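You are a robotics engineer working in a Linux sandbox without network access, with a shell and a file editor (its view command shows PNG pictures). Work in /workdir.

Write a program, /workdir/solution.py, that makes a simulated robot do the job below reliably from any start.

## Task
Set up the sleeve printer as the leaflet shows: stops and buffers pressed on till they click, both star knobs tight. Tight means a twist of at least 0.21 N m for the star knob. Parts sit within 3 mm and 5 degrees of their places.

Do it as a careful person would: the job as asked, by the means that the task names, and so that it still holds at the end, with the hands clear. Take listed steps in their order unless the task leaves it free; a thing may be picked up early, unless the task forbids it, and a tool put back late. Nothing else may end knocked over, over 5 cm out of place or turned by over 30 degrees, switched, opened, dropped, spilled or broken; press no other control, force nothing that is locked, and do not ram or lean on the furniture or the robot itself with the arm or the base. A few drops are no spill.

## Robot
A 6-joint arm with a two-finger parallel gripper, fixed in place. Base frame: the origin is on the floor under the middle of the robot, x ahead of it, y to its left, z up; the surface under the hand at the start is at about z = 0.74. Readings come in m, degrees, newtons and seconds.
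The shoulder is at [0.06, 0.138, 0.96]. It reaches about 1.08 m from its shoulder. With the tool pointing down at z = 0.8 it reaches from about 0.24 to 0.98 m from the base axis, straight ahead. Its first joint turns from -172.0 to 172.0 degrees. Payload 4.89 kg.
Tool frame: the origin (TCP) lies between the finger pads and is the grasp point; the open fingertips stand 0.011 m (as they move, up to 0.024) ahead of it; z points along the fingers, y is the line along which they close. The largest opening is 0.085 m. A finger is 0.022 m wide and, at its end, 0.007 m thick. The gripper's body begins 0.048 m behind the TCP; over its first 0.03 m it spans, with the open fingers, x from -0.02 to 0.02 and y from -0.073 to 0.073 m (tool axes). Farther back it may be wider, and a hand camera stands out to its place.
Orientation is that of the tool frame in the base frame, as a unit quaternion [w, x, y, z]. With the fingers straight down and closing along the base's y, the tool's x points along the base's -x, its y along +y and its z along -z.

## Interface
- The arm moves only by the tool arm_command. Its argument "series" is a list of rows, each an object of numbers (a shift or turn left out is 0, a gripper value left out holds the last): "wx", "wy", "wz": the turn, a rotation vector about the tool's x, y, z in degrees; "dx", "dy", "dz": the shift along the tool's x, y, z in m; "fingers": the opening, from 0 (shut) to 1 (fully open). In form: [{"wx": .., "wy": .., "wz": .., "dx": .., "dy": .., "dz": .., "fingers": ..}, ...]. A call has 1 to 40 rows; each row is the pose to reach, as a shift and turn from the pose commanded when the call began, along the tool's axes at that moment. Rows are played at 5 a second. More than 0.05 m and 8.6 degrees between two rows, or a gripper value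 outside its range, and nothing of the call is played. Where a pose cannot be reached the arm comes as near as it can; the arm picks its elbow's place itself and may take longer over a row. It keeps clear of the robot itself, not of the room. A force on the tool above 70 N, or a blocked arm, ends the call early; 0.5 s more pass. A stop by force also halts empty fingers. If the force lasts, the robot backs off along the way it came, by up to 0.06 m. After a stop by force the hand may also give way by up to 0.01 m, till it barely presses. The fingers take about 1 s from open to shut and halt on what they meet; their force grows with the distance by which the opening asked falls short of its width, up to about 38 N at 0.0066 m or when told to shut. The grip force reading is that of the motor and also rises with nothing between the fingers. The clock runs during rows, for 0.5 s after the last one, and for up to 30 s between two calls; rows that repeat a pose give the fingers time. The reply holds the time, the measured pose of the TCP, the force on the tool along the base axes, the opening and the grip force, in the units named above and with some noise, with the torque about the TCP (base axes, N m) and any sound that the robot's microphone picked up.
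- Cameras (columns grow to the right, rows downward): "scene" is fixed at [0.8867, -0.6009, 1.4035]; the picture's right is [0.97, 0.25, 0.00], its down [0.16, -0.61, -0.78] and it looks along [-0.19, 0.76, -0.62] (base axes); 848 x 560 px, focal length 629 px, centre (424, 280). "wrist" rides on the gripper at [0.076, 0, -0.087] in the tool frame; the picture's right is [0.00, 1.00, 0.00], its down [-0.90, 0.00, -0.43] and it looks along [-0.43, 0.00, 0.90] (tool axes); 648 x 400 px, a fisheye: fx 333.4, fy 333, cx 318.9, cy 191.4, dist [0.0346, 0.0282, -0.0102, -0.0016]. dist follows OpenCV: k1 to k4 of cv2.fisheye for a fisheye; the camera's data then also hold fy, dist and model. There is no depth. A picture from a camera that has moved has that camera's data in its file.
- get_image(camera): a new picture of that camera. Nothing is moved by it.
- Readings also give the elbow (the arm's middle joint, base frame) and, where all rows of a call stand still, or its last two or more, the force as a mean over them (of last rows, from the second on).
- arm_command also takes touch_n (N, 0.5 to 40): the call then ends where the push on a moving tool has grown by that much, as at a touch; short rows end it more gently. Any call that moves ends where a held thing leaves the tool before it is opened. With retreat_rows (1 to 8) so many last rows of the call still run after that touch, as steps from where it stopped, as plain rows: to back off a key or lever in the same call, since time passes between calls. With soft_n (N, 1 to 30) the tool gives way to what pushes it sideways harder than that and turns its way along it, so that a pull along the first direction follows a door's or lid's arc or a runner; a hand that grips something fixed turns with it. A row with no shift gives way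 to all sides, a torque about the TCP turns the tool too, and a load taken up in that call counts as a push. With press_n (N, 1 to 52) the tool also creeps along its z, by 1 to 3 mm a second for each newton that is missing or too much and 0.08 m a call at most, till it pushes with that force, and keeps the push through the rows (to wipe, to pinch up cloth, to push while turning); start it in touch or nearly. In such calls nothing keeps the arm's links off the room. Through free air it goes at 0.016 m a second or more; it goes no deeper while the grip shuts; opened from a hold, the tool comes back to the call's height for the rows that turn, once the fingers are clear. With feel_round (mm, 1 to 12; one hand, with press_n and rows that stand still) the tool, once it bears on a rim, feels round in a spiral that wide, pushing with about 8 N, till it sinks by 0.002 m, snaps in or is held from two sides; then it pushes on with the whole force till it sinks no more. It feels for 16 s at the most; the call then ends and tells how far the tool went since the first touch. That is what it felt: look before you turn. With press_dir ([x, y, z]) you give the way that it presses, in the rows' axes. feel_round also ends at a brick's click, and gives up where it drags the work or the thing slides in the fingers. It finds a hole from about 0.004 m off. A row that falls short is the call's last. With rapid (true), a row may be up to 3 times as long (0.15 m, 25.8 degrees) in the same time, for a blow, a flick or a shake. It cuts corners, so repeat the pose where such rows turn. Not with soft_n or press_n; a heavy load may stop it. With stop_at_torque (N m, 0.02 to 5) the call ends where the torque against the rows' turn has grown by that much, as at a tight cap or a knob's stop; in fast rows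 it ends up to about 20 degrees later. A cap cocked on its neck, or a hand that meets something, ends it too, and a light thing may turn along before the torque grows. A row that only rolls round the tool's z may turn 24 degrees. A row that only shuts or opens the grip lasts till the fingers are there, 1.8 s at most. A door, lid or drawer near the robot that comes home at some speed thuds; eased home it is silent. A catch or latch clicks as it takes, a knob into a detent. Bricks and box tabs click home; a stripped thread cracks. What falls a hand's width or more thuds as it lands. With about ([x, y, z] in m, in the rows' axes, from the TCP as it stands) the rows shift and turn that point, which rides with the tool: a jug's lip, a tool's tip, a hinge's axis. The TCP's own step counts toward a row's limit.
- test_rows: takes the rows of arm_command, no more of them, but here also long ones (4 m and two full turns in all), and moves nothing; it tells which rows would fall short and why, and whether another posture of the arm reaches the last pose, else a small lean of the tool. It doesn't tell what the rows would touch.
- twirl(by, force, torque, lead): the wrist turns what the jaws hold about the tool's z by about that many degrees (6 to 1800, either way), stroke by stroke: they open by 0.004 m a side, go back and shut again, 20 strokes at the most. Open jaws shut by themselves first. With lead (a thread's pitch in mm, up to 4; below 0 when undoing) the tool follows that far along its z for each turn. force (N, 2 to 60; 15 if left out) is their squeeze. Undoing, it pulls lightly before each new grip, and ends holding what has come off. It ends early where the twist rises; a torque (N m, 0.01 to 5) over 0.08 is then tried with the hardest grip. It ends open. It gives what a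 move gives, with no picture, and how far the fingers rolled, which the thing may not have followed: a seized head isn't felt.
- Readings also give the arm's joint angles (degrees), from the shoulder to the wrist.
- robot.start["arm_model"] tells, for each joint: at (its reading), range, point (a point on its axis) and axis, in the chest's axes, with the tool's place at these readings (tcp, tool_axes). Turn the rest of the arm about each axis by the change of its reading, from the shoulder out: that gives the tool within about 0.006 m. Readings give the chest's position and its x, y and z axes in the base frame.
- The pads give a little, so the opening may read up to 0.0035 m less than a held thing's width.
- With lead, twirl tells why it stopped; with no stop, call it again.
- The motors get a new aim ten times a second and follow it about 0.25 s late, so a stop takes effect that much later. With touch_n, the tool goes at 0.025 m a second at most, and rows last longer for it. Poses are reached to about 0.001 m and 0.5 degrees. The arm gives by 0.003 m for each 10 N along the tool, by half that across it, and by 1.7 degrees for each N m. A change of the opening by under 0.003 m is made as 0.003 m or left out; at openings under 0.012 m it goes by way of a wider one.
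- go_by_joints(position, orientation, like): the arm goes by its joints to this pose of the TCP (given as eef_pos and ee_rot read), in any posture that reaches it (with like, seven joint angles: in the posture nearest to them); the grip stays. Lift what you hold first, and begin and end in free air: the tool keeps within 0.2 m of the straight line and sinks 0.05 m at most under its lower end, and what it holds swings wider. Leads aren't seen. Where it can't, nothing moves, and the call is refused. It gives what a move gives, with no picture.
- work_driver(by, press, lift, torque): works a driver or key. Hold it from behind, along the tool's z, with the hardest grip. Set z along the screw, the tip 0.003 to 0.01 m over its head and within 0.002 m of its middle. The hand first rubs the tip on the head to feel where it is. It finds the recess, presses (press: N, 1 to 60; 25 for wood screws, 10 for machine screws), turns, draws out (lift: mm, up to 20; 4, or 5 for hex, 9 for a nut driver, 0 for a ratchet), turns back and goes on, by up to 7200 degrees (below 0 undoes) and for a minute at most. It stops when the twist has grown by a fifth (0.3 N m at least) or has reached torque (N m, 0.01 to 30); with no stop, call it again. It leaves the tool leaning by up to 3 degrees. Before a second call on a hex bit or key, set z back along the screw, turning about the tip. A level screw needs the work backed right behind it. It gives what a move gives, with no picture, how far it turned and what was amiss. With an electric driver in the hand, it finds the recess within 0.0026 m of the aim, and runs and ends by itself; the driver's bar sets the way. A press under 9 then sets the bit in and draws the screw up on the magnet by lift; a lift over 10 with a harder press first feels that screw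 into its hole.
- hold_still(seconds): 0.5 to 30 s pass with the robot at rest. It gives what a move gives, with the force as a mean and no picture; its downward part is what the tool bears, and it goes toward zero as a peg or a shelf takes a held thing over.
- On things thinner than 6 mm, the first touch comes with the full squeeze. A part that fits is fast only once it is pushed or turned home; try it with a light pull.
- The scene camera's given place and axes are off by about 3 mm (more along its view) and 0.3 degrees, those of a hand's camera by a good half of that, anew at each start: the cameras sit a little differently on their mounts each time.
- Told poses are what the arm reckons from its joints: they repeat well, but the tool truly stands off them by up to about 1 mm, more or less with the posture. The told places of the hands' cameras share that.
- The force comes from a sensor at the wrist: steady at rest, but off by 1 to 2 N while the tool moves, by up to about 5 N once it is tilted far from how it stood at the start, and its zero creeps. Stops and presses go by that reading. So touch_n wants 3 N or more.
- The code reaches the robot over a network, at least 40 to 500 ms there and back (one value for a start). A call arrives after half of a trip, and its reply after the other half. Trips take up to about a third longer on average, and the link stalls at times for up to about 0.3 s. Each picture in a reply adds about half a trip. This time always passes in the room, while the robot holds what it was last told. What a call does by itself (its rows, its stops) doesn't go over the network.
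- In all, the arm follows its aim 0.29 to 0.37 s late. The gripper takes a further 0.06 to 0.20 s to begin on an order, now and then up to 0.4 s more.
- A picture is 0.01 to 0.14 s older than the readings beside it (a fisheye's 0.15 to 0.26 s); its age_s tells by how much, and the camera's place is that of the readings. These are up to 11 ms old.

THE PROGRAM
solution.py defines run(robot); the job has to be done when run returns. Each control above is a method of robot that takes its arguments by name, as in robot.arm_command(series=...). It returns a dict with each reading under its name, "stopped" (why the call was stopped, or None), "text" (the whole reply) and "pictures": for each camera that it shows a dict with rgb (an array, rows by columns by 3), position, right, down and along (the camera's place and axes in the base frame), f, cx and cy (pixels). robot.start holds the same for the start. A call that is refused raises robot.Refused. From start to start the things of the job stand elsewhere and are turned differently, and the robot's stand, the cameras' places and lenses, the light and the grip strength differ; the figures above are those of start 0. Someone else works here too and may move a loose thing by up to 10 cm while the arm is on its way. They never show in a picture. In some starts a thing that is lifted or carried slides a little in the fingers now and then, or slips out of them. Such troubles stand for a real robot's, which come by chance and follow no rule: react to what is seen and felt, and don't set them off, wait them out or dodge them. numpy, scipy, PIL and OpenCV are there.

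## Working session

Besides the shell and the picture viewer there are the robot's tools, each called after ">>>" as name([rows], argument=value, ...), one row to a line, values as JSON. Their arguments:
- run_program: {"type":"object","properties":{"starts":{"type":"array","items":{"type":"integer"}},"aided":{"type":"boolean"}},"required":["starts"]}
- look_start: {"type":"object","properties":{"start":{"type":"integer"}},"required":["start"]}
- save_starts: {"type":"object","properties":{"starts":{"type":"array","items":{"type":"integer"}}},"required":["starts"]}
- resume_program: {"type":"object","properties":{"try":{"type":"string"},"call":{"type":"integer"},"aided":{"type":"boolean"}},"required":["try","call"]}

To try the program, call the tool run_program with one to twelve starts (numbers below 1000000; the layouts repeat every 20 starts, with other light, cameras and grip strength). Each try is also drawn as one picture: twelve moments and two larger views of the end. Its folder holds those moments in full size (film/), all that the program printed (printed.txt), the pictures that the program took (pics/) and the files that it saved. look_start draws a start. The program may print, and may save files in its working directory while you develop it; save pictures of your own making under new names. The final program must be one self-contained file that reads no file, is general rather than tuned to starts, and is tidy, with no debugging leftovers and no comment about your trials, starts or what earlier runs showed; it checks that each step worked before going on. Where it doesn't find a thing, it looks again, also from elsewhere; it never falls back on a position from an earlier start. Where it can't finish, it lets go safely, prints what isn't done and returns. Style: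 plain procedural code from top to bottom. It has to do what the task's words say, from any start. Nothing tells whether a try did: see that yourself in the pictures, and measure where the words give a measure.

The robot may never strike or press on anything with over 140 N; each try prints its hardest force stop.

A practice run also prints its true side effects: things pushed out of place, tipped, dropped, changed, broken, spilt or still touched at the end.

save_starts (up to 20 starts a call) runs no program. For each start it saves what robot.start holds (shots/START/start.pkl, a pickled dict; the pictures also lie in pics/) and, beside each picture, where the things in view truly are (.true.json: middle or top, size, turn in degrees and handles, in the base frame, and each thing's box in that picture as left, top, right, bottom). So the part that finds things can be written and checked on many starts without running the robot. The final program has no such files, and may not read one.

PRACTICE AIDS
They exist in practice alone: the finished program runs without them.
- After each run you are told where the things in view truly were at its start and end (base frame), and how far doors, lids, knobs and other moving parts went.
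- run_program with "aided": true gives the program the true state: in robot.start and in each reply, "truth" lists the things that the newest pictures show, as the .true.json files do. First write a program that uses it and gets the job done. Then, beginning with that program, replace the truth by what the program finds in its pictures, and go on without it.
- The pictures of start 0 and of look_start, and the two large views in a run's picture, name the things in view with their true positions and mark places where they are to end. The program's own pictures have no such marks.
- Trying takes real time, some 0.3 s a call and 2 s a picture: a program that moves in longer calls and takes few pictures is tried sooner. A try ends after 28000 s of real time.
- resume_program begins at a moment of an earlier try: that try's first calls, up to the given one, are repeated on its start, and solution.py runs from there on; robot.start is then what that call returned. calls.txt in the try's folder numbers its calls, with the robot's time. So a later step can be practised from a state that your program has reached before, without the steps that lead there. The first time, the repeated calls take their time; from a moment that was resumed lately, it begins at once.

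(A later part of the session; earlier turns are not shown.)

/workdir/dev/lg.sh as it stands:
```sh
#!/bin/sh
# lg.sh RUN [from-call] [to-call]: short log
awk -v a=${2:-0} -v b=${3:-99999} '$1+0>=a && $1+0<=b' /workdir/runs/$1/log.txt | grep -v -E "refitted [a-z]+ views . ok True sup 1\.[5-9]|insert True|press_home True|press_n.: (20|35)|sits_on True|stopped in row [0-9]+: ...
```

```bash
cd /workdir; grep -E "=====" runs/038_start457/log.txt | sed -E 's/ +/ /g;s/install ======== //' | tr '\n' ';'; echo; W=165 dev/lg.sh 038_start457 0 900 | grep -v -E "measure [a-z]+ True|plan_move tip|pick True|^ ?[0-9]+ [0-9]+ slide" | head -90
```

```text
 96 260 bed done ; 220 571 stop done (52s); 262 668 stop done (6s); 309 782 stop done ; 430 1080 buffer done (21s); 519 1293 buffer done (9s); 562 1407 screen done ; 606 1498 plate done ; 645 1584 plate done ; 713 1733 plate done ;
 45 93 calibrate 2.75 8 mount [ 78.5 0.5 -86.4][-20.3 -20. 88.7] base [463.6 145.2 739. ][ 0.2 0.1 -45.2] 
 45 93 calibrate 0.28 17 mount [ 77.4 0.8 -87.3][-20. -19.9 88.6] base [463.6 145.1 739.5][ 0.2 -0.1 -45.1] 
 54 136 survey missing [] (32s)
 85 235 > arm_command {'press_n': 9, 'feel_round': 3} z 0.7875 F [3.2, 5.5, 2.3] T [-0.06, 0.18, 0.46] w 0.0563 the tool went since the first touch: [-0.0026, -0.000
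 85 235 let_go at [-1.2 -2.8 -1.7][-0.7 -1.1 -0.3] F [3.2, 5.5, 2.3]
 96 260 install ======== bed done 
 115 304 reach_for FAILED [ -0.5 -0.1 -39.5][ 0.2 -0.2 -0. ] 
 115 304 pick False w 29.7 F [-0.3, -0.2, 0.4] 
 125 329 refitted stop views 3 ok False sup 0.86 share 0.45 n 116 col 0.27 moved 7.0 
 125 329 measure stop False [390.4 272. 778.1] tilt 0.2 
 138 356 refitted stop views 3 ok False sup 0.35 share 0.44 n 104 col 0.00 moved 21.9 
 138 356 measure stop False [ 553.7 -122.6 754.7] tilt 0.0 
 172 444 survey missing [] (36s)
 180 474 refitted stop views 3 ok True sup 0.91 share 0.51 n 123 col 0.22 moved 4.6 
 180 474 measure stop False [390.4 272. 778.1] tilt 0.2 
 209 547 > arm_command {'press_n': 9, 'feel_round': 3} z 0.7953 F [1.2, 0.1, 0.2] T [0.07, 0.07, 0.03] w 0.0175 the tool went since the first touch: [-0.002, -0.0008
 209 547 let_go at [-0.3 -2.2 -1. ][ 0.1 -0.6 -0.2] F [1.2, 0.1, 0.2]
 220 571 install ======== stop done (52s)
 251 644 > arm_command {'press_n': 9, 'feel_round': 3} z 0.7937 F [0.9, -0.3, 0.6] T [0.11, 0.06, 0.04] w 0.0175 the tool went since the first touch: [-0.0016, -0.00
 251 644 let_go at [-1.9 0.2 -0.8][0.2 0.1 0.2] F [0.9, -0.3, 0.6]
 262 668 install ======== stop done (6s)
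 291 736 > arm_command {'press_n': 9, 'feel_round': 3} z 0.7956 F [-0.6, 0.0, 1.1] T [0.01, -0.04, 0.0] w 0.0175 the tool went since the first touch: [-0.0005, -0.00
 291 736 let_go at [-0.5 0.1 0.4][-0.3 -0.4 -0. ] F [-0.6, 0.0, 1.1]
 309 782 install ======== stop done 
 324 814 refitted buffer views 3 ok True sup 1.48 share 0.87 n 138 col 1.00 moved 0.5 
 329 828 plan_move none (13s)
 341 868 let_go at [ 0.1 -0.2 -0.4][-0.2 -0.2 0.2] F [0.0, -0.4, 1.2]
 343 872 put_down done 
 353 897 refitted buffer views 3 ok False sup 0.83 share 0.47 n 131 col 0.44 moved 3.5 
 353 897 measure buffer False [357.9 216.2 778.4] tilt 0.2 
 383 967 > arm_command {'press_n': 9, 'feel_round': 3} z 0.7941 F [0.5, -1.1, 3.6] T [0.08, 0.07, 0.01] w 0.0178 the tool went since the first touch: [-0.0023, -0.00
 383 967 let_go at [-2.2 -0.8 0.2][-0.2 -0.2 -0.1] F [0.5, -1.1, 3.6]
 395 994 sits_on False [-0.4 -2.5 0.9][-0.1 0.1 98.9] 
 410 1030 > arm_command {'press_n': 9, 'feel_round': 3} z 0.795 F [0.5, -0.6, 2.9] T [0.07, 0.08, -0.01] w 0.0175 the tool went since the first touch: [-0.0018, -0.0
 410 1030 let_go at [-2.3 -0.8 0.8][ 0.1 -0.1 -0. ] F [0.5, -0.6, 2.9]
 430 1080 install ======== buffer done (21s)
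 466 1170 let_go at [-0.2 -0.1 -0.1][-0.1 -0.3 0.2] F [0.5, -0.5, -0.6]
 468 1174 put_down done 
 501 1247 > arm_command {'press_n': 9, 'feel_round': 3} z 0.7954 F [-0.1, -0.5, 1.6] T [0.04, 0.01, -0.01] w 0.0175 the tool went since the first touch: [-0.0001, -0
 501 1247 let_go at [ 0. -0.4 0.7][ 0.1 0.1 -0.1] F [-0.1, -0.5, 1.6]
 519 1293 install ======== buffer done (9s)
 551 1382 > arm_command {'press_n': 9, 'feel_round': 3} z 0.8153 F [-0.1, 0.1, -0.6] T [0.18, -0.15, 0.01] w 0.0248 the tool went since the first touch: [-0.0028, -0
 551 1382 let_go at [ 2. -1.7 3.2][-0.7 -5.4 0.9] F [-0.1, 0.1, -0.6]
 562 1407 refitted screen views 3 ok True sup 1.39 share 0.85 n 816 col 0.49 moved 1.7 
 562 1407 install ======== screen done 
 595 1475 > arm_command {'press_n': 9, 'feel_round': 3} z 0.8341 F [-0.4, -0.6, 1.7] T [0.06, -0.03, 0.01] w 0.0241 the tool went since the first touch: [-0.0013, -0
 595 1475 let_go at [-0.6 -1. -0.1][-0. 0.1 0. ] F [-0.4, -0.6, 1.7]
 606 1498 refitted plate views 3 ok True sup 1.49 share 0.81 n 209 col 0.58 moved 0.8 
 606 1498 install ======== plate done 
 634 1561 let_go at [ 0.4 0.1 -0.3][-0. 0.4 0.1] F [-0.2, -0.9, 1.4]
 645 1584 refitted plate views 3 ok True sup 1.46 share 0.91 n 222 col 0.47 moved 0.5 
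 645 1584 install ======== plate done 
 685 1671 > arm_command {'press_n': 9, 'feel_round': 3} z 0.8575 F [0.7, -0.5, 1.1] T [0.05, 0.0, -0.01] w 0.0283 the tool went since the first touch: [-0.0029, -0.0
 685 1671 let_go at [-3. -0. -0.4][-0.2 0.1 -0.2] F [0.7, -0.5, 1.1]
 696 1696 sits_on False [-1.1 -2.2 7.9][-0. -0.9 59.7] 
 704 1712 refitted plate views 3 ok True sup 1.14 share 0.71 n 125 col 0.34 moved 4.5 
 704 1712 sits_on False [ 0.4 -2.1 -4.6][ 3.4 -1. 0.6] 
 713 1733 refitted plate views 3 ok True sup 1.07 share 0.80 n 186 col 0.31 moved 4.4 
 713 1733 install ======== plate done 
 721 1751 refitted knob views 3 ok True sup 1.49 share 0.78 n 158 col 0.84 moved 0.3 
 721 1751 sits_on False [-1.3 -2. 7.6][ 0.8 -0. 60.1] 
 729 1768 refitted plate views 3 ok True sup 1.08 share 0.75 n 197 col 0.45 moved 0.2 
 745 1800 > arm_command {'press_n': 9, 'feel_round': 3} z 0.8583 F [1.5, 0.1, 0.8] T [0.02, 0.02, -0.02] w 0.0283 the tool went since the first touch: [-0.0029, -0.0
 745 1800 let_go at [-2.6 0.2 0.1][ 0.4 -0.4 -0.1] F [1.5, 0.1, 0.8]
 756 1825 sits_on False [-1.1 -2.2 7.7][-0.1 -1.7 59.6] 
 763 1839 refitted plate views 3 ok True sup 1.09 share 0.74 n 185 col 0.37 moved 0.6 
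 780 1873 > arm_command {'press_n': 9, 'feel_round': 3} z 0.8576 F [0.3, -0.5, 1.9] T [0.09, 0.0, 0.03] w 0.0283 the tool went since the first touch: [-0.0027, -0.00
 780 1873 let_go at [-2.6 -0. -0.2][-0. -0.3 -0. ] F [0.3, -0.5, 1.9]
 791 1897 refitted knob views 3 ok True sup 1.44 share 0.75 n 159 col 0.83 moved 2.9 
 791 1897 sits_on False [-1.5 -2.4 7.4][-0.3 -0.4 60.2] 
 799 1917 refitted plate views 3 ok True sup 1.03 share 0.69 n 187 col 0.52 moved 0.9 
 810 1942 > arm_command {'press_n': 9, 'feel_round': 3} z 0.8575 F [0.3, -0.3, 2.1] T [0.07, -0.06, -0.01] w 0.0283 the tool went since the first touch: [-0.0029, -0
 810 1942 let_go at [-2.9 -0. -0.2][-0.2 -0.2 -0. ] F [0.3, -0.3, 2.1]
 821 1967 sits_on False [-1.8 -2.6 7.6][ 0.4 0.5 59.9] 
 829 1988 refitted plate views 3 ok True sup 1.09 share 0.72 n 181 col 0.41 moved 0.7 
 829 1988 sits_on False [-1.2 -2.4 0. ][ -0.1 1.4 -179.9] 
 837 2006 refitted plate views 3 ok True sup 1.05 share 0.70 n 179 col 0.36 moved 0.9 
 837 2006 sits_on False [-1.4 -2.2 -0.8][ -1.7 0.5 -179.5] 
 852 2039 > arm_command {'press_n': 9, 'feel_round': 3} z 0.8337 F [-0.4, -0.6, 1.3] T [0.09, 0.02, -0.01] w 0.0441 the tool went since the first touch: [-0.0035, -0
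 852 2039 let_go at [-2.6 -2.6 -0.9][-0.3 0.6 -0. ] F [-0.4, -0.6, 1.3]
 864 2065 refitted plate views 3 ok False sup 1.15 share 0.69 n 110 col 0.43 moved 6.8 
 864 2065 measure plate False [471. 279.7 813.3] tilt 0.2 
```

```bash
cd /workdir && ls && wc -l src/* && cat build.sh && cat dev/lg.sh && cat dev/odd.sh
```

```text
__pycache__
build.sh
dev
pics
runs
shots
solution.py
src
start0
v
   79 src/10_geometry.py
  234 src/20_shapes.py
  156 src/30_vision.py
  232 src/40_search.py
  146 src/50_motion.py
   90 src/55_room.py
  207 src/60_looking.py
  205 src/70_grips.py
  214 src/80_handling.py
   99 src/90_job.py
 1662 total
#!/bin/sh
# build.sh [extra files]: src/*.py plus the extras -> solution.py
cd /workdir; cat src/*.py "$@" > solution.py; python3 -m py_compile solution.py && wc -l solution.py
#!/bin/sh
# lg.sh RUN [from-call] [to-call]: short log
awk -v a=${2:-0} -v b=${3:-99999} '$1+0>=a && $1+0<=b' /workdir/runs/$1/log.txt | grep -v -E "refitted [a-z]+ views . ok True sup 1\.[5-9]|insert True|press_home True|press_n.: (20|35)|sits_on True|stopped in row [0-9]+: the force on the tool changed" | sed -E 's/ +/ /g' | cut -c1-${W:-170}
#!/bin/sh
for d in $(ls -d /workdir/runs/$1_start* | sort -V); do echo "== $(basename $d) $(tail -1 $d/log.txt)"
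grep -E "FAILED|False|SLIDE|STALE|feel_round|survey|plan_move none|Error|heard: [^s]|heard: s[^n]|settle_at|left the tool|blocked|falls short|fell short|press_n.: 52" $d/log.txt | grep -v -E "refitted|^ +5[0-9] .*survey missing \[\]" | sed -E "s/ +/ /g; s/> arm_command //; s/\{.press_n.: 9, .feel_round.: 3\}/FEEL/; s/ T \[[^]]*\]//; s/the tool went since the first touch/went/; s/\| stopped in row .: /:/" | cut -c1-${W:-135}; done
```

```bash
cd /workdir && cat src/10_geometry.py src/20_shapes.py src/30_vision.py
```

```text
"""Sets up the sleeve printer in the order of its leaflet.

Lengths are in mm and angles in degrees. A pose is a 4 x 4 matrix. A thing is a dict with
its kind and its pose; its own frame has the origin in the middle of its underside.
"""
import functools
import itertools

import cv2
import numpy as np
from numpy.linalg import inv, norm
from scipy.ndimage import maximum_filter1d
from scipy.optimize import least_squares
from scipy.spatial.transform import Rotation

UP = np.array([0.0, 0.0, 1.0])

state = {}


class Unfinished(Exception):
    """The job cannot be carried on."""


# ---------------------------------------------------------------- geometry

def unit(vectors):
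    return vectors / (np.sqrt(np.einsum("...i,...i", vectors, vectors))[..., None] + 1e-12)


def pose(place=(0, 0, 0), turn=(0, 0, 0)):
    """The pose with this place and rotation vector; rows of them give a stack of poses."""
    place, turn = np.broadcast_arrays(np.asarray(place, float), np.asarray(turn, float))
    frame = np.zeros(place.shape[:-1] + (4, 4))
    frame[..., :3, :3] = Rotation.from_rotvec(np.array(turn), degrees=True).as_matrix()
    frame[..., :3, 3] = place
    frame[..., 3, 3] = 1
    return frame


def frame_of(place, x_axis, z_axis):
    frame = pose(place)
    z_axis = unit(np.asarray(z_axis, float))
    y_axis = unit(np.cross(z_axis, x_axis))
    frame[:3, :3] = np.column_stack([np.cross(y_axis, z_axis), y_axis, z_axis])
    return frame


def turn_of(frame):
    return Rotation.from_matrix(frame[:3, :3]).as_rotvec(degrees=True)


def heading(angle):
    return np.array([np.cos(np.radians(angle)), np.sin(np.radians(angle)), 0.0])


def angle_between(a, b):
    return np.degrees(np.arctan2(norm(np.cross(a, b)), np.dot(a, b)))


def tilt_of(frame):
    return angle_between(frame[:3, 2], UP)


def turned(frame, vectors):
    return np.asarray(vectors) @ np.swapaxes(frame[..., :3, :3], -1, -2)


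def placed(frame, points):
    shift = frame[:3, 3] if frame.ndim == 2 else frame[:, None, :3, 3]
    return turned(frame, points) + shift


def moved(frame, shift=(0, 0, 0), turn=(0, 0, 0), about=None):
    """The pose turned about a point and then shifted, both along the base's axes."""
    about = frame[:3, 3] if about is None else about
    return pose(about + np.asarray(shift), turn) @ pose(-about) @ frame


# ---------------------------------------------------------------- shapes

# The least and the greatest tone of each colour: log(red / green), log(blue / green) and
# log(green), all against the grey of the table.
COLOURS = {
    None: [(9, 9, 9), (9, 9, 9)],
    "mint": [(-0.15, -0.1, -0.6), (-0.05, 0.1, 1)],
    "blue": [(-0.9, 0.3, -3), (-0.14, 1.3, 1)],
    "black": [(-0.1, 0, -4), (0.08, 0.3, -0.5)],
    "hole": [(-0.3, -1, -4), (0.6, 0.4, -0.4)],
    "cream": [(-0.02, -0.08, 0.25), (0.07, 0.08, 1)],
    "lit cream": [(-0.02, -0.08, 0.42), (0.07, 0.08, 1.2)],
    "steel": [(-0.04, -0.1, -0.3), (0.05, 0.2, 1)],
    "white": [(-0.07, 0.07, 0.4), (0.04, 0.25, 1)],
    "paper": [(-0.02, 0.05, 0.18), (0.07, 0.2, 1)],
    "orange": [(0.28, -1, -0.7), (0.5, -0.35, 0.5)],
    "blade": [(0.43, -3, -1), (0.9, -0.78, 0.7)],
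    "mesh": [(0.14, -3, -1), (0.8, -0.8, 0.7)],
    "pine": [(0.17, -0.8, -0.6), (0.4, -0.33, 0.6)],
    "ply": [(0.1, -0.34, -0.6), (0.2, -0.13, 0.5)],
    "brown": [(0.1, -0.35, -2), (0.3, 0, -0.4)],
}
TONES = np.array(list(COLOURS.values()), np.float32)


def rectangle(length, width, x=0.0, y=0.0):
    return np.array([[-1, -1], [1, -1], [1, 1], [-1, 1]]) * [length / 2, width / 2] + [x, y]


def circle(radius, x=0.0, y=0.0, lobes=0.0, corners=24):
    angle = np.arange(corners) * 2 * np.pi / corners
    radii = radius + lobes * np.cos(6 * angle)
    return np.column_stack([x + radii * np.cos(angle), y + radii * np.sin(angle)])


def edge(start, end, left_face, right_face, sharp, colour, spacing):
    """Rows of: point, direction, the normals of both faces, sharpness and colour."""
    start, end = np.array(start, float), np.array(end, float)
    count = max(1, round(norm(end - start) / spacing))
    return [np.r_[start + (end - start) * (i + 0.5) / count, unit(end - start),
                  left_face, right_face, sharp, list(COLOURS).index(colour)] for i in range(count)]


def prism(outline, bottom, top, spacing, colour=None):
    """The edges of an upright body; an outline that runs clockwise makes an opening."""
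    rows = []
    for before, a, b in zip(np.roll(outline, 1, 0), outline, np.roll(outline, -1, 0)):
        side, last = (unit(np.cross(np.r_[d, 0], UP)) for d in (b - a, a - before))
        rows += edge([*a, top], [*b, top], UP, side, True, colour, spacing)
        rows += edge([*b, bottom], [*a, bottom], -UP, side, True, colour, spacing)
        rows += edge([*a, bottom], [*a, top], last, side, side @ last < 0.1, colour, spacing)
    return rows


def mark(outline, height, colour=None, spacing=9.0, facing=1):
    """The edges of a hole or a patch in a face that looks up, or down if facing is -1."""
    outline = outline[::facing]
    return [row for a, b in zip(outline, np.roll(outline, -1, 0))
            for row in edge([*a, height], [*b, height], facing * UP, 0 * UP, False, colour, spacing)]


def block(length, width, bottom, top, x=0.0, y=0.0, radius=0.0):
    """A solid for clearances: its pose, its half sizes and the radius of its upright corners."""
    return pose([x, y, (bottom + top) / 2]), np.array([length, width, top - bottom]) / 2, radius


def rod(radius, bottom, top, x=0.0, y=0.0):
    return block(2 * radius, 2 * radius, bottom, top, x, y, radius)


def shape(size, cue, edges, solids=None, rests=(0,), alike=180, cues_at=((0, 0),)):
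    """A kind of thing. The cue is the colour, width and height of the patch that gives it away,
    rests are the tilts at which it may lie, and it is the same after a turn by alike."""
    return {"size": np.array(size, float), "cue": cue, "edges": np.array(edges), "rests": rests,
            "solids": solids or [block(*size[:2], 0, size[2])], "alike": alike, "cues_at": cues_at}


def plug(height, colour, rim_colour):
    edges = prism(circle(9), 0, height, 4, rim_colour)
    return shape((18, 18, height), (colour, 18, 11), edges, [rod(9, 0, height)], (0, 90, 45), 15)


def slot_walls(x, y, bottom):
    return [block(99.7, 11.7, bottom, bottom + 22.5, x, y + 9.65 * side) for side in (-1, 1)]


TABLE = 740.0
SHOULDER = np.array([60.0, 0.0, 960.0])
DECK = 27.4
FURNITURE = ("base", "leaflet", "board")
PLUGS = ("stop", "buffer")
NUMBERS = {"leaflet": 1, "base": 1, "screen": 1, "bed": 1, "pack": 1, "squeegee": 1, "board": 1,
           "stop": 3, "buffer": 2, "knob": 2, "plate": 2}
STOP_PINS = [(-141.5, 38), (-70, -0.5), (70, -0.5)]
BUFFER_PINS = [(-125, -24.5), (125, -24.5)]
BED_PINS = [(-123, 38), (123, 38)]
STUDS = [(-90, 100.5), (90, 100.5)]
CRADLE = (-52, -94)
SLOT = (120, -94)
RACK = (-55, 120)
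PIN_TOP = DECK + 10
HINGE_TOP = DECK + 19.6
STUD_TOP = DECK + 65.5
HOLDER_TOP = DECK + 22.5

DISCS = np.array([row for pins, colour in ((STOP_PINS, "blue"), (BUFFER_PINS, "hole"))
                  for pin in pins for row in mark(circle(8.4, *pin), DECK, colour)])

SHAPES = {
    "base": shape(
        (350, 280, DECK), ("blue", 14, DECK),
        prism(rectangle(350, 280), 0, DECK - 0.6, 16, "pine") + list(DISCS)
        + prism(rectangle(99.7, 31, *SLOT), DECK, HOLDER_TOP, 10, "brown")
        + mark(rectangle(91.5, 7.6, *SLOT), HOLDER_TOP),
        [block(350, 280, 0, DECK), *slot_walls(*SLOT, DECK),
         block(226, 46, DECK, HINGE_TOP, 0, 108), block(266, 18, DECK, DECK + 24, 0, 129)]
        + [block(4, 55, DECK, DECK + 7.4, CRADLE[0] + 114.5 * side, CRADLE[1]) for side in (-1, 1)]
        + [block(78, 4, DECK, DECK + 7.4, CRADLE[0] + 75 * end, CRADLE[1] + 25.5 * side)
           for end in (-1, 1) for side in (-1, 1)]
        + [rod(4, HINGE_TOP, STUD_TOP, *stud) for stud in STUDS]
        + [rod(2.5, DECK, PIN_TOP, *pin) for pin in STOP_PINS + BUFFER_PINS + BED_PINS],
        alike=360, cues_at=STOP_PINS),
    "board": shape(
        (245, 310, 6), ("ply", 245, 6),
        prism(rectangle(245, 310), 0, 6, 12, "ply")
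        + prism(rectangle(99.7, 31, *RACK), 6, 28.5, 8, "brown"),
        [block(245, 310, 0, 6), *slot_walls(*RACK, 6)], alike=360),
    "leaflet": shape(
        (420, 306, 2), ("paper", 250, 135), mark(rectangle(420, 306), 2, "paper", 12),
        [block(420, 306, -60, 2)], (60,), 360),
    "bed": shape(
        (262, 56, 18), ("mint", 120, 18),
        prism(rectangle(262, 56), 0, 18, 8, "mint")
        + [row for x in (-123, 123) for row in mark(circle(3.4, x, corners=16), 18, "hole")]),
    "stop": plug(19, "blue", "blue"),
    "buffer": plug(20, "black", "hole"),
    "screen": shape(
        (300, 150, 22), ("mesh", 120, 2),
        prism(rectangle(300, 150), 0, 22, 12, "pine") + prism(rectangle(250, 100)[::-1], 1, 22, 12)
        + mark(rectangle(250, 100), 22, "mesh", 14)
        + [row for x in (-90, 90) for row in mark(circle(4.65, x, 62.5), 22, "hole")],
        [block(300, 150, 0, 1)] + [block(300, 25, 0, 22, 0, y) for y in (-62.5, 62.5)]
        + [block(25, 150, 0, 22, x) for x in (-137.5, 137.5)], alike=360),
    "plate": shape(
        (44, 24, 9), ("hole", 9.5, 9),
        prism(rectangle(44, 24), 0, 9, 4, "steel") + mark(circle(4.75), 9, "hole"), rests=(0, 90)),
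    "knob": shape(
        (34, 30.6, 24), ("lit cream", 30, 20),
        prism(circle(15.2, lobes=1.8, corners=36), 10, 24, 7, "cream")
        + prism(circle(9), 0, 10, 5, "cream") + mark(circle(4, corners=12), 0, facing=-1),
        [rod(9, 0, 10), rod(15.2, 10, 24)], (0, 90, 65, 180), 60),
    "pack": shape(
        (222, 44, 20), ("white", 120, 20),
        prism(rectangle(222, 44), 0, 20, 8, "white") + mark(rectangle(30, 44), 20, "pine")),
    "squeegee": shape(
        (90, 17, 78), ("orange", 40, 55),
        prism(rectangle(88.5, 15.8), 22.5, 77.3, 6, "orange") + prism(rectangle(90, 6), 0, 22, 12, "blade"),
        [block(90, 17, 22, 78), block(90, 6, 0, 22)], (0, 90)),
}


def is_large(kind):
    return SHAPES[kind]["size"][0] > 200


def finger_reach(opening):
    """How far the fingertips stand ahead of the TCP; they swing forward as they shut."""
    return np.sqrt(57.5 ** 2 - (opening / 2 - 5.7) ** 2) - 33


def hand_solids(opening):
    tip, gap = finger_reach(opening), opening / 2
    solids = [rod(42, -260, -62), block(38, 32, -120, -82, 81), block(25, 36, -125, -80, -52.5)]
    for side in (-1, 1):
        solids += [block(width, depth, tip - root, tip - end, 0, side * (gap + depth / 2))
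                   for width, depth, root, end in
                   [(22, 7.5, 38, 0), (16, 13.5, 45, 5.5), (30, 22, 60, 38), (36, 31, 62, 44)]]
        solids.append(block(39, 60 + gap / 6, -90, tip - 60, 0, side * (35 + gap / 12)))
    return solids


def solids_of(things):
    return [(thing["pose"] @ frame, half, radius) for thing in things
            for frame, half, radius in SHAPES[thing["kind"]]["solids"]]


def distance_to(solids, points, limit=30.0):
    """The distance of each point from the nearest solid: below 0 inside, at most the limit."""
    flat = points.reshape(-1, 3)
    nearest = np.full(len(flat), limit)
    low, high = flat.min(axis=0) - limit, flat.max(axis=0) + limit
    for frame, half, radius in solids:
        extent = np.abs(frame[:3, :3]) @ half
        if np.all(frame[:3, 3] + extent > low) and np.all(frame[:3, 3] - extent < high):
            x, y, z = np.abs(frame[:3, :3].T @ (flat - frame[:3, 3]).T) - half[:, None]
            near = np.flatnonzero((x < limit) & (y < limit) & (z < limit))
            x, y = x[near] + radius, y[near] + radius
            side = np.hypot(np.maximum(x, 0), np.maximum(y, 0)) + np.minimum(np.maximum(x, y), 0) - radius
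            nearest[near] = np.minimum(nearest[near], np.maximum(side, z[near]))
    return nearest.reshape(points.shape[:-1])


def surface_of(solids, spacing):
    """Points spread over the solids' faces and edges."""
    points = []
    for frame, half, radius in solids:
        grid = np.array(list(itertools.product(
            *(np.linspace(-h, h, int(np.ceil(2 * h / spacing)) + 1) for h in half))))
        grid = grid[np.any(np.abs(grid) > half - 1e-6, axis=1)]
        core = np.clip(grid[:, :2], radius - half[:2], half[:2] - radius)
        beyond = grid[:, :2] - core
        grid[:, :2] = core + unit(beyond) * np.abs(beyond).max(axis=1, keepdims=True)
        points.append(placed(frame, grid))
    return np.concatenate(points)


def ground_under(points, things, least=20):
    """The height under each point: of the table, or of the highest flat-lying solid of this least width."""
    heights = np.full(points.shape[:-1], state["table"])
    for frame, half, _ in solids_of(things):
        if tilt_of(frame) < 8 and 2 * min(half[:2]) > least:
            over = np.all(np.abs((points[..., :2] - frame[:2, 3]) @ frame[:2, :2]) < half[:2], axis=-1)
            heights[over] = np.maximum(heights[over], frame[2, 3] + half[2])
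    return heights


def middle_of(thing):
    return placed(thing["pose"], UP * SHAPES[thing["kind"]]["size"][2] / 2)


def others_than(thing):
    return [other for other in state["things"] if other is not thing]


# ---------------------------------------------------------------- pictures

PINHOLE = (1 / 3, 2 / 15, 17 / 315, 62 / 2835)  # a plain lens, written as a fisheye's series


def camera_of(picture):
    """The pose of the camera that took the picture: right, down and along."""
    return picture["fixed at"] if "fixed at" in picture else picture["tool"] @ state["mount"]


def pixels(picture, points):
    lens = picture["lens"]
    x, y, z = np.moveaxis(placed(inv(camera_of(picture)), points).astype(np.float32), -1, 0)
    radius = np.sqrt(x * x + y * y) + 1e-6
    angle = np.minimum(np.arctan2(radius, z), 1.4)
    bend = np.zeros_like(angle)
    for k in lens.get("dist", PINHOLE)[::-1]:
        bend = (bend + float(k)) * angle * angle
    scale = angle * (1 + bend) / radius
    column, row = x * scale * lens["f"], y * scale * lens.get("fy", lens["f"])
    return np.stack([column + lens["cx"], row + lens["cy"]], -1)


def in_frame(picture, spots, margin=4):
    height, width = picture["smooth"].shape[:2]
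    column, row = spots[..., 0], spots[..., 1]
    return (column > margin) & (column < width - margin) & (row > margin) & (row < height - margin)


def sampled(image, spots):
    return cv2.remap(image, spots.astype(np.float32), None, cv2.INTER_LINEAR, borderMode=cv2.BORDER_REPLICATE)


def grey_of(picture):
    return picture.get("grey", state["grey"])


def tones_of(picture):
    """The tones of all pixels. Burnt-out ones have lost their tint, and pass for cream as well as white."""
    red, green, blue = np.moveaxis(np.log(picture["smooth"] / grey_of(picture) + 0.04), -1, 0)
    tones = np.dstack([red - green, blue - green, green]).astype(np.float32)
    burnt = (picture["smooth"] > [245, 245, 190]).all(axis=-1)
    tones[burnt] = np.maximum(tones[burnt] * [0, 0, 1], [0.01, 0.075, 0.5])
    return tones


def grey_in(pictures):
    """The colour of the table, which most of the pictures show, whatever the camera's gain and cast."""
    colours = np.concatenate([picture["smooth"][::4, ::4].reshape(-1, 3) for picture in pictures])
    brightness = colours[:, 1] / np.percentile(colours[:, 1], 75)
    colours = colours[(brightness > 0.6) & (brightness < 1.35)]
    grey = np.median(colours, axis=0)
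    for least in (0.8, 0.87):
        tints = colours / grey
        grey = np.median(colours[tints.min(axis=1) > least * tints.max(axis=1)], axis=0)
    return grey


def likeness(tones, limits):
    """From 0 to 1: how well the tones lie within the limits of a colour."""
    inside = np.minimum(tones - limits[..., 0, :], limits[..., 1, :] - tones) / np.float32([0.04, 0.06, 0.2])
    return np.clip(1 + np.minimum(np.minimum(inside[..., 0], inside[..., 1]), inside[..., 2]), 0, 1)


def open_view(picture, things=()):
    """A mask of the pixels in which neither the fingers nor these things are seen."""
    mask = np.ones(picture["smooth"].shape[:2], np.float32)
    fingers = [(picture["tool"] @ frame, *rest) for frame, *rest in hand_solids(picture["opening"])[3:]]
    for solid in fingers + solids_of(things):
        corners = pixels(picture, surface_of([solid], 100))
        cv2.fillConvexPoly(mask, cv2.convexHull(corners.round().astype(np.int32)), 0)
    return cv2.erode(mask, np.ones((7, 7)), borderValue=0)


def hidden(picture, points, things):
    """Which points the hand or one of the things hides in the picture."""
    solids = solids_of(things) + [(picture["tool"] @ frame, half + 0.8, radius)
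                                  for frame, half, radius in hand_solids(picture["opening"])[3:]]
    toward = camera_of(picture)[:3, 3] - points
    length = norm(toward, axis=-1, keepdims=True)
    steps = np.concatenate([np.minimum(np.geomspace(3, 200, 45), length - 30),
                            np.maximum(length - np.arange(40, 130, 3.0), 3)], axis=-1)
    rays = points[:, None] + unit(toward)[:, None] * steps[..., None]
    return (distance_to(solids, rays, limit=0.0) < -0.4).any(axis=1)


def outline_in(picture, edges, frames):
    """For edges at these poses: the points, a step of one pixel outward, which of them show
    in the picture, and which belong to an outline, with the colour on the inner side only."""
    points = placed(frames, edges[:, :3])
    sight = points - camera_of(picture)[:3, 3]
    length = np.sqrt(np.einsum("...i,...i", sight, sight))
    left, right = (np.einsum("...i,...i", turned(frames, edges[:, i:i + 3]), sight) < -0.02 * length
                   for i in (6, 9))
    step = unit(np.cross(sight, turned(frames, edges[:, 3:6])))
    step *= (np.where(left, length, -length) / picture["lens"]["f"])[..., None]
    shown = (left ^ right) | (left & right & (edges[:, 12] > 0))
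    return points, step, shown & in_frame(picture, pixels(picture, points)), left ^ right


def find_edges(picture, edges, frame, things, reach):
    """Looks for each edge point within so many pixels. Gives the points found, the normals of
    the planes through the camera that they lie in, and how many points were in sight."""
    points, step, shown, _ = outline_in(picture, edges, frame)
    if shown.any():
        shown[shown] = ~hidden(picture, points[shown], things)
    if not shown.any():
        return np.zeros((0, 3)), np.zeros((0, 3)), 0
    edges, points, step = edges[shown], points[shown], step[shown]
    offsets = np.arange(-reach - 0.75, reach + 0.76, 0.25)
    profile = sampled(picture["smooth"], pixels(picture, points[:, None] + step[:, None] * offsets[:, None]))
    slope = norm(profile[:, 4:] - profile[:, :-4], axis=-1)
    offsets = offsets[2:-2]
    peaks = (slope[:, 1:-1] >= slope[:, :-2]) & (slope[:, 1:-1] > slope[:, 2:])
    best = (peaks * slope[:, 1:-1] * (1 - 0.5 * (offsets[1:-1] / reach) ** 2)).argmax(axis=1) + 1
    rows = np.arange(len(best))
    before, peak, after = (slope[rows, best + i] for i in (-1, 0, 1))
    found = peaks[rows, best - 1] & (peak > grey_of(picture).mean() / 33)
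    shift = offsets[best] + 0.125 * (before - after) / np.minimum(before - 2 * peak + after, -1e-6)
    camera = camera_of(picture)
    sight = points + step * shift[:, None] - camera[:3, 3]
    normals = unit(np.cross(sight, turned(frame, edges[:, 3:6]))) @ camera[:3, :3]
    return edges[found, :3], normals[found], len(edges)


def misfit(picture, points, normals, frame):
    """How many pixels the thing's points at this pose lie off the edges that were found."""
    seen = placed(inv(camera_of(picture)) @ frame, points)
    return (unit(seen) * normals).sum(-1) * picture["lens"]["f"]


def fit(thing, pictures, freedom, reaches=(3, 2, 1.5), edges=None, axes=np.eye(3), others=None):
    """Fits a thing to the edges in the pictures. Freedom tells how far it may well be off: three
    shifts and three turns along the axes. Gives it with the share of its edges that fit."""
    edges = SHAPES[thing["kind"]]["edges"] if edges is None else edges
    others = others_than(thing) if others is None else others
    middle = middle_of(thing)

    def varied(change):
        return moved(thing["pose"], *((change * freedom).reshape(2, 3) @ axes.T), middle)

    def errors(change):
        frame = varied(change)
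        return np.concatenate([misfit(picture, points, normals, frame)
                               for picture, (points, normals, _) in zip(pictures, found)] + [change * 0.3])

    change = np.zeros(6)
    for reach in reaches:
        now = {**thing, "pose": varied(change)}
        found = [find_edges(picture, edges, now["pose"], others + [now], reach) for picture in pictures]
        change = least_squares(errors, change, loss="cauchy", f_scale=reach / 3, xtol=1e-3, ftol=1e-3).x
    count = sum(count for _, _, count in found)
    share = (np.abs(errors(change)[:-6]) < 0.8).sum() / max(count, 12)
    return {**thing, "pose": varied(change), "share": share, "count": count}
```

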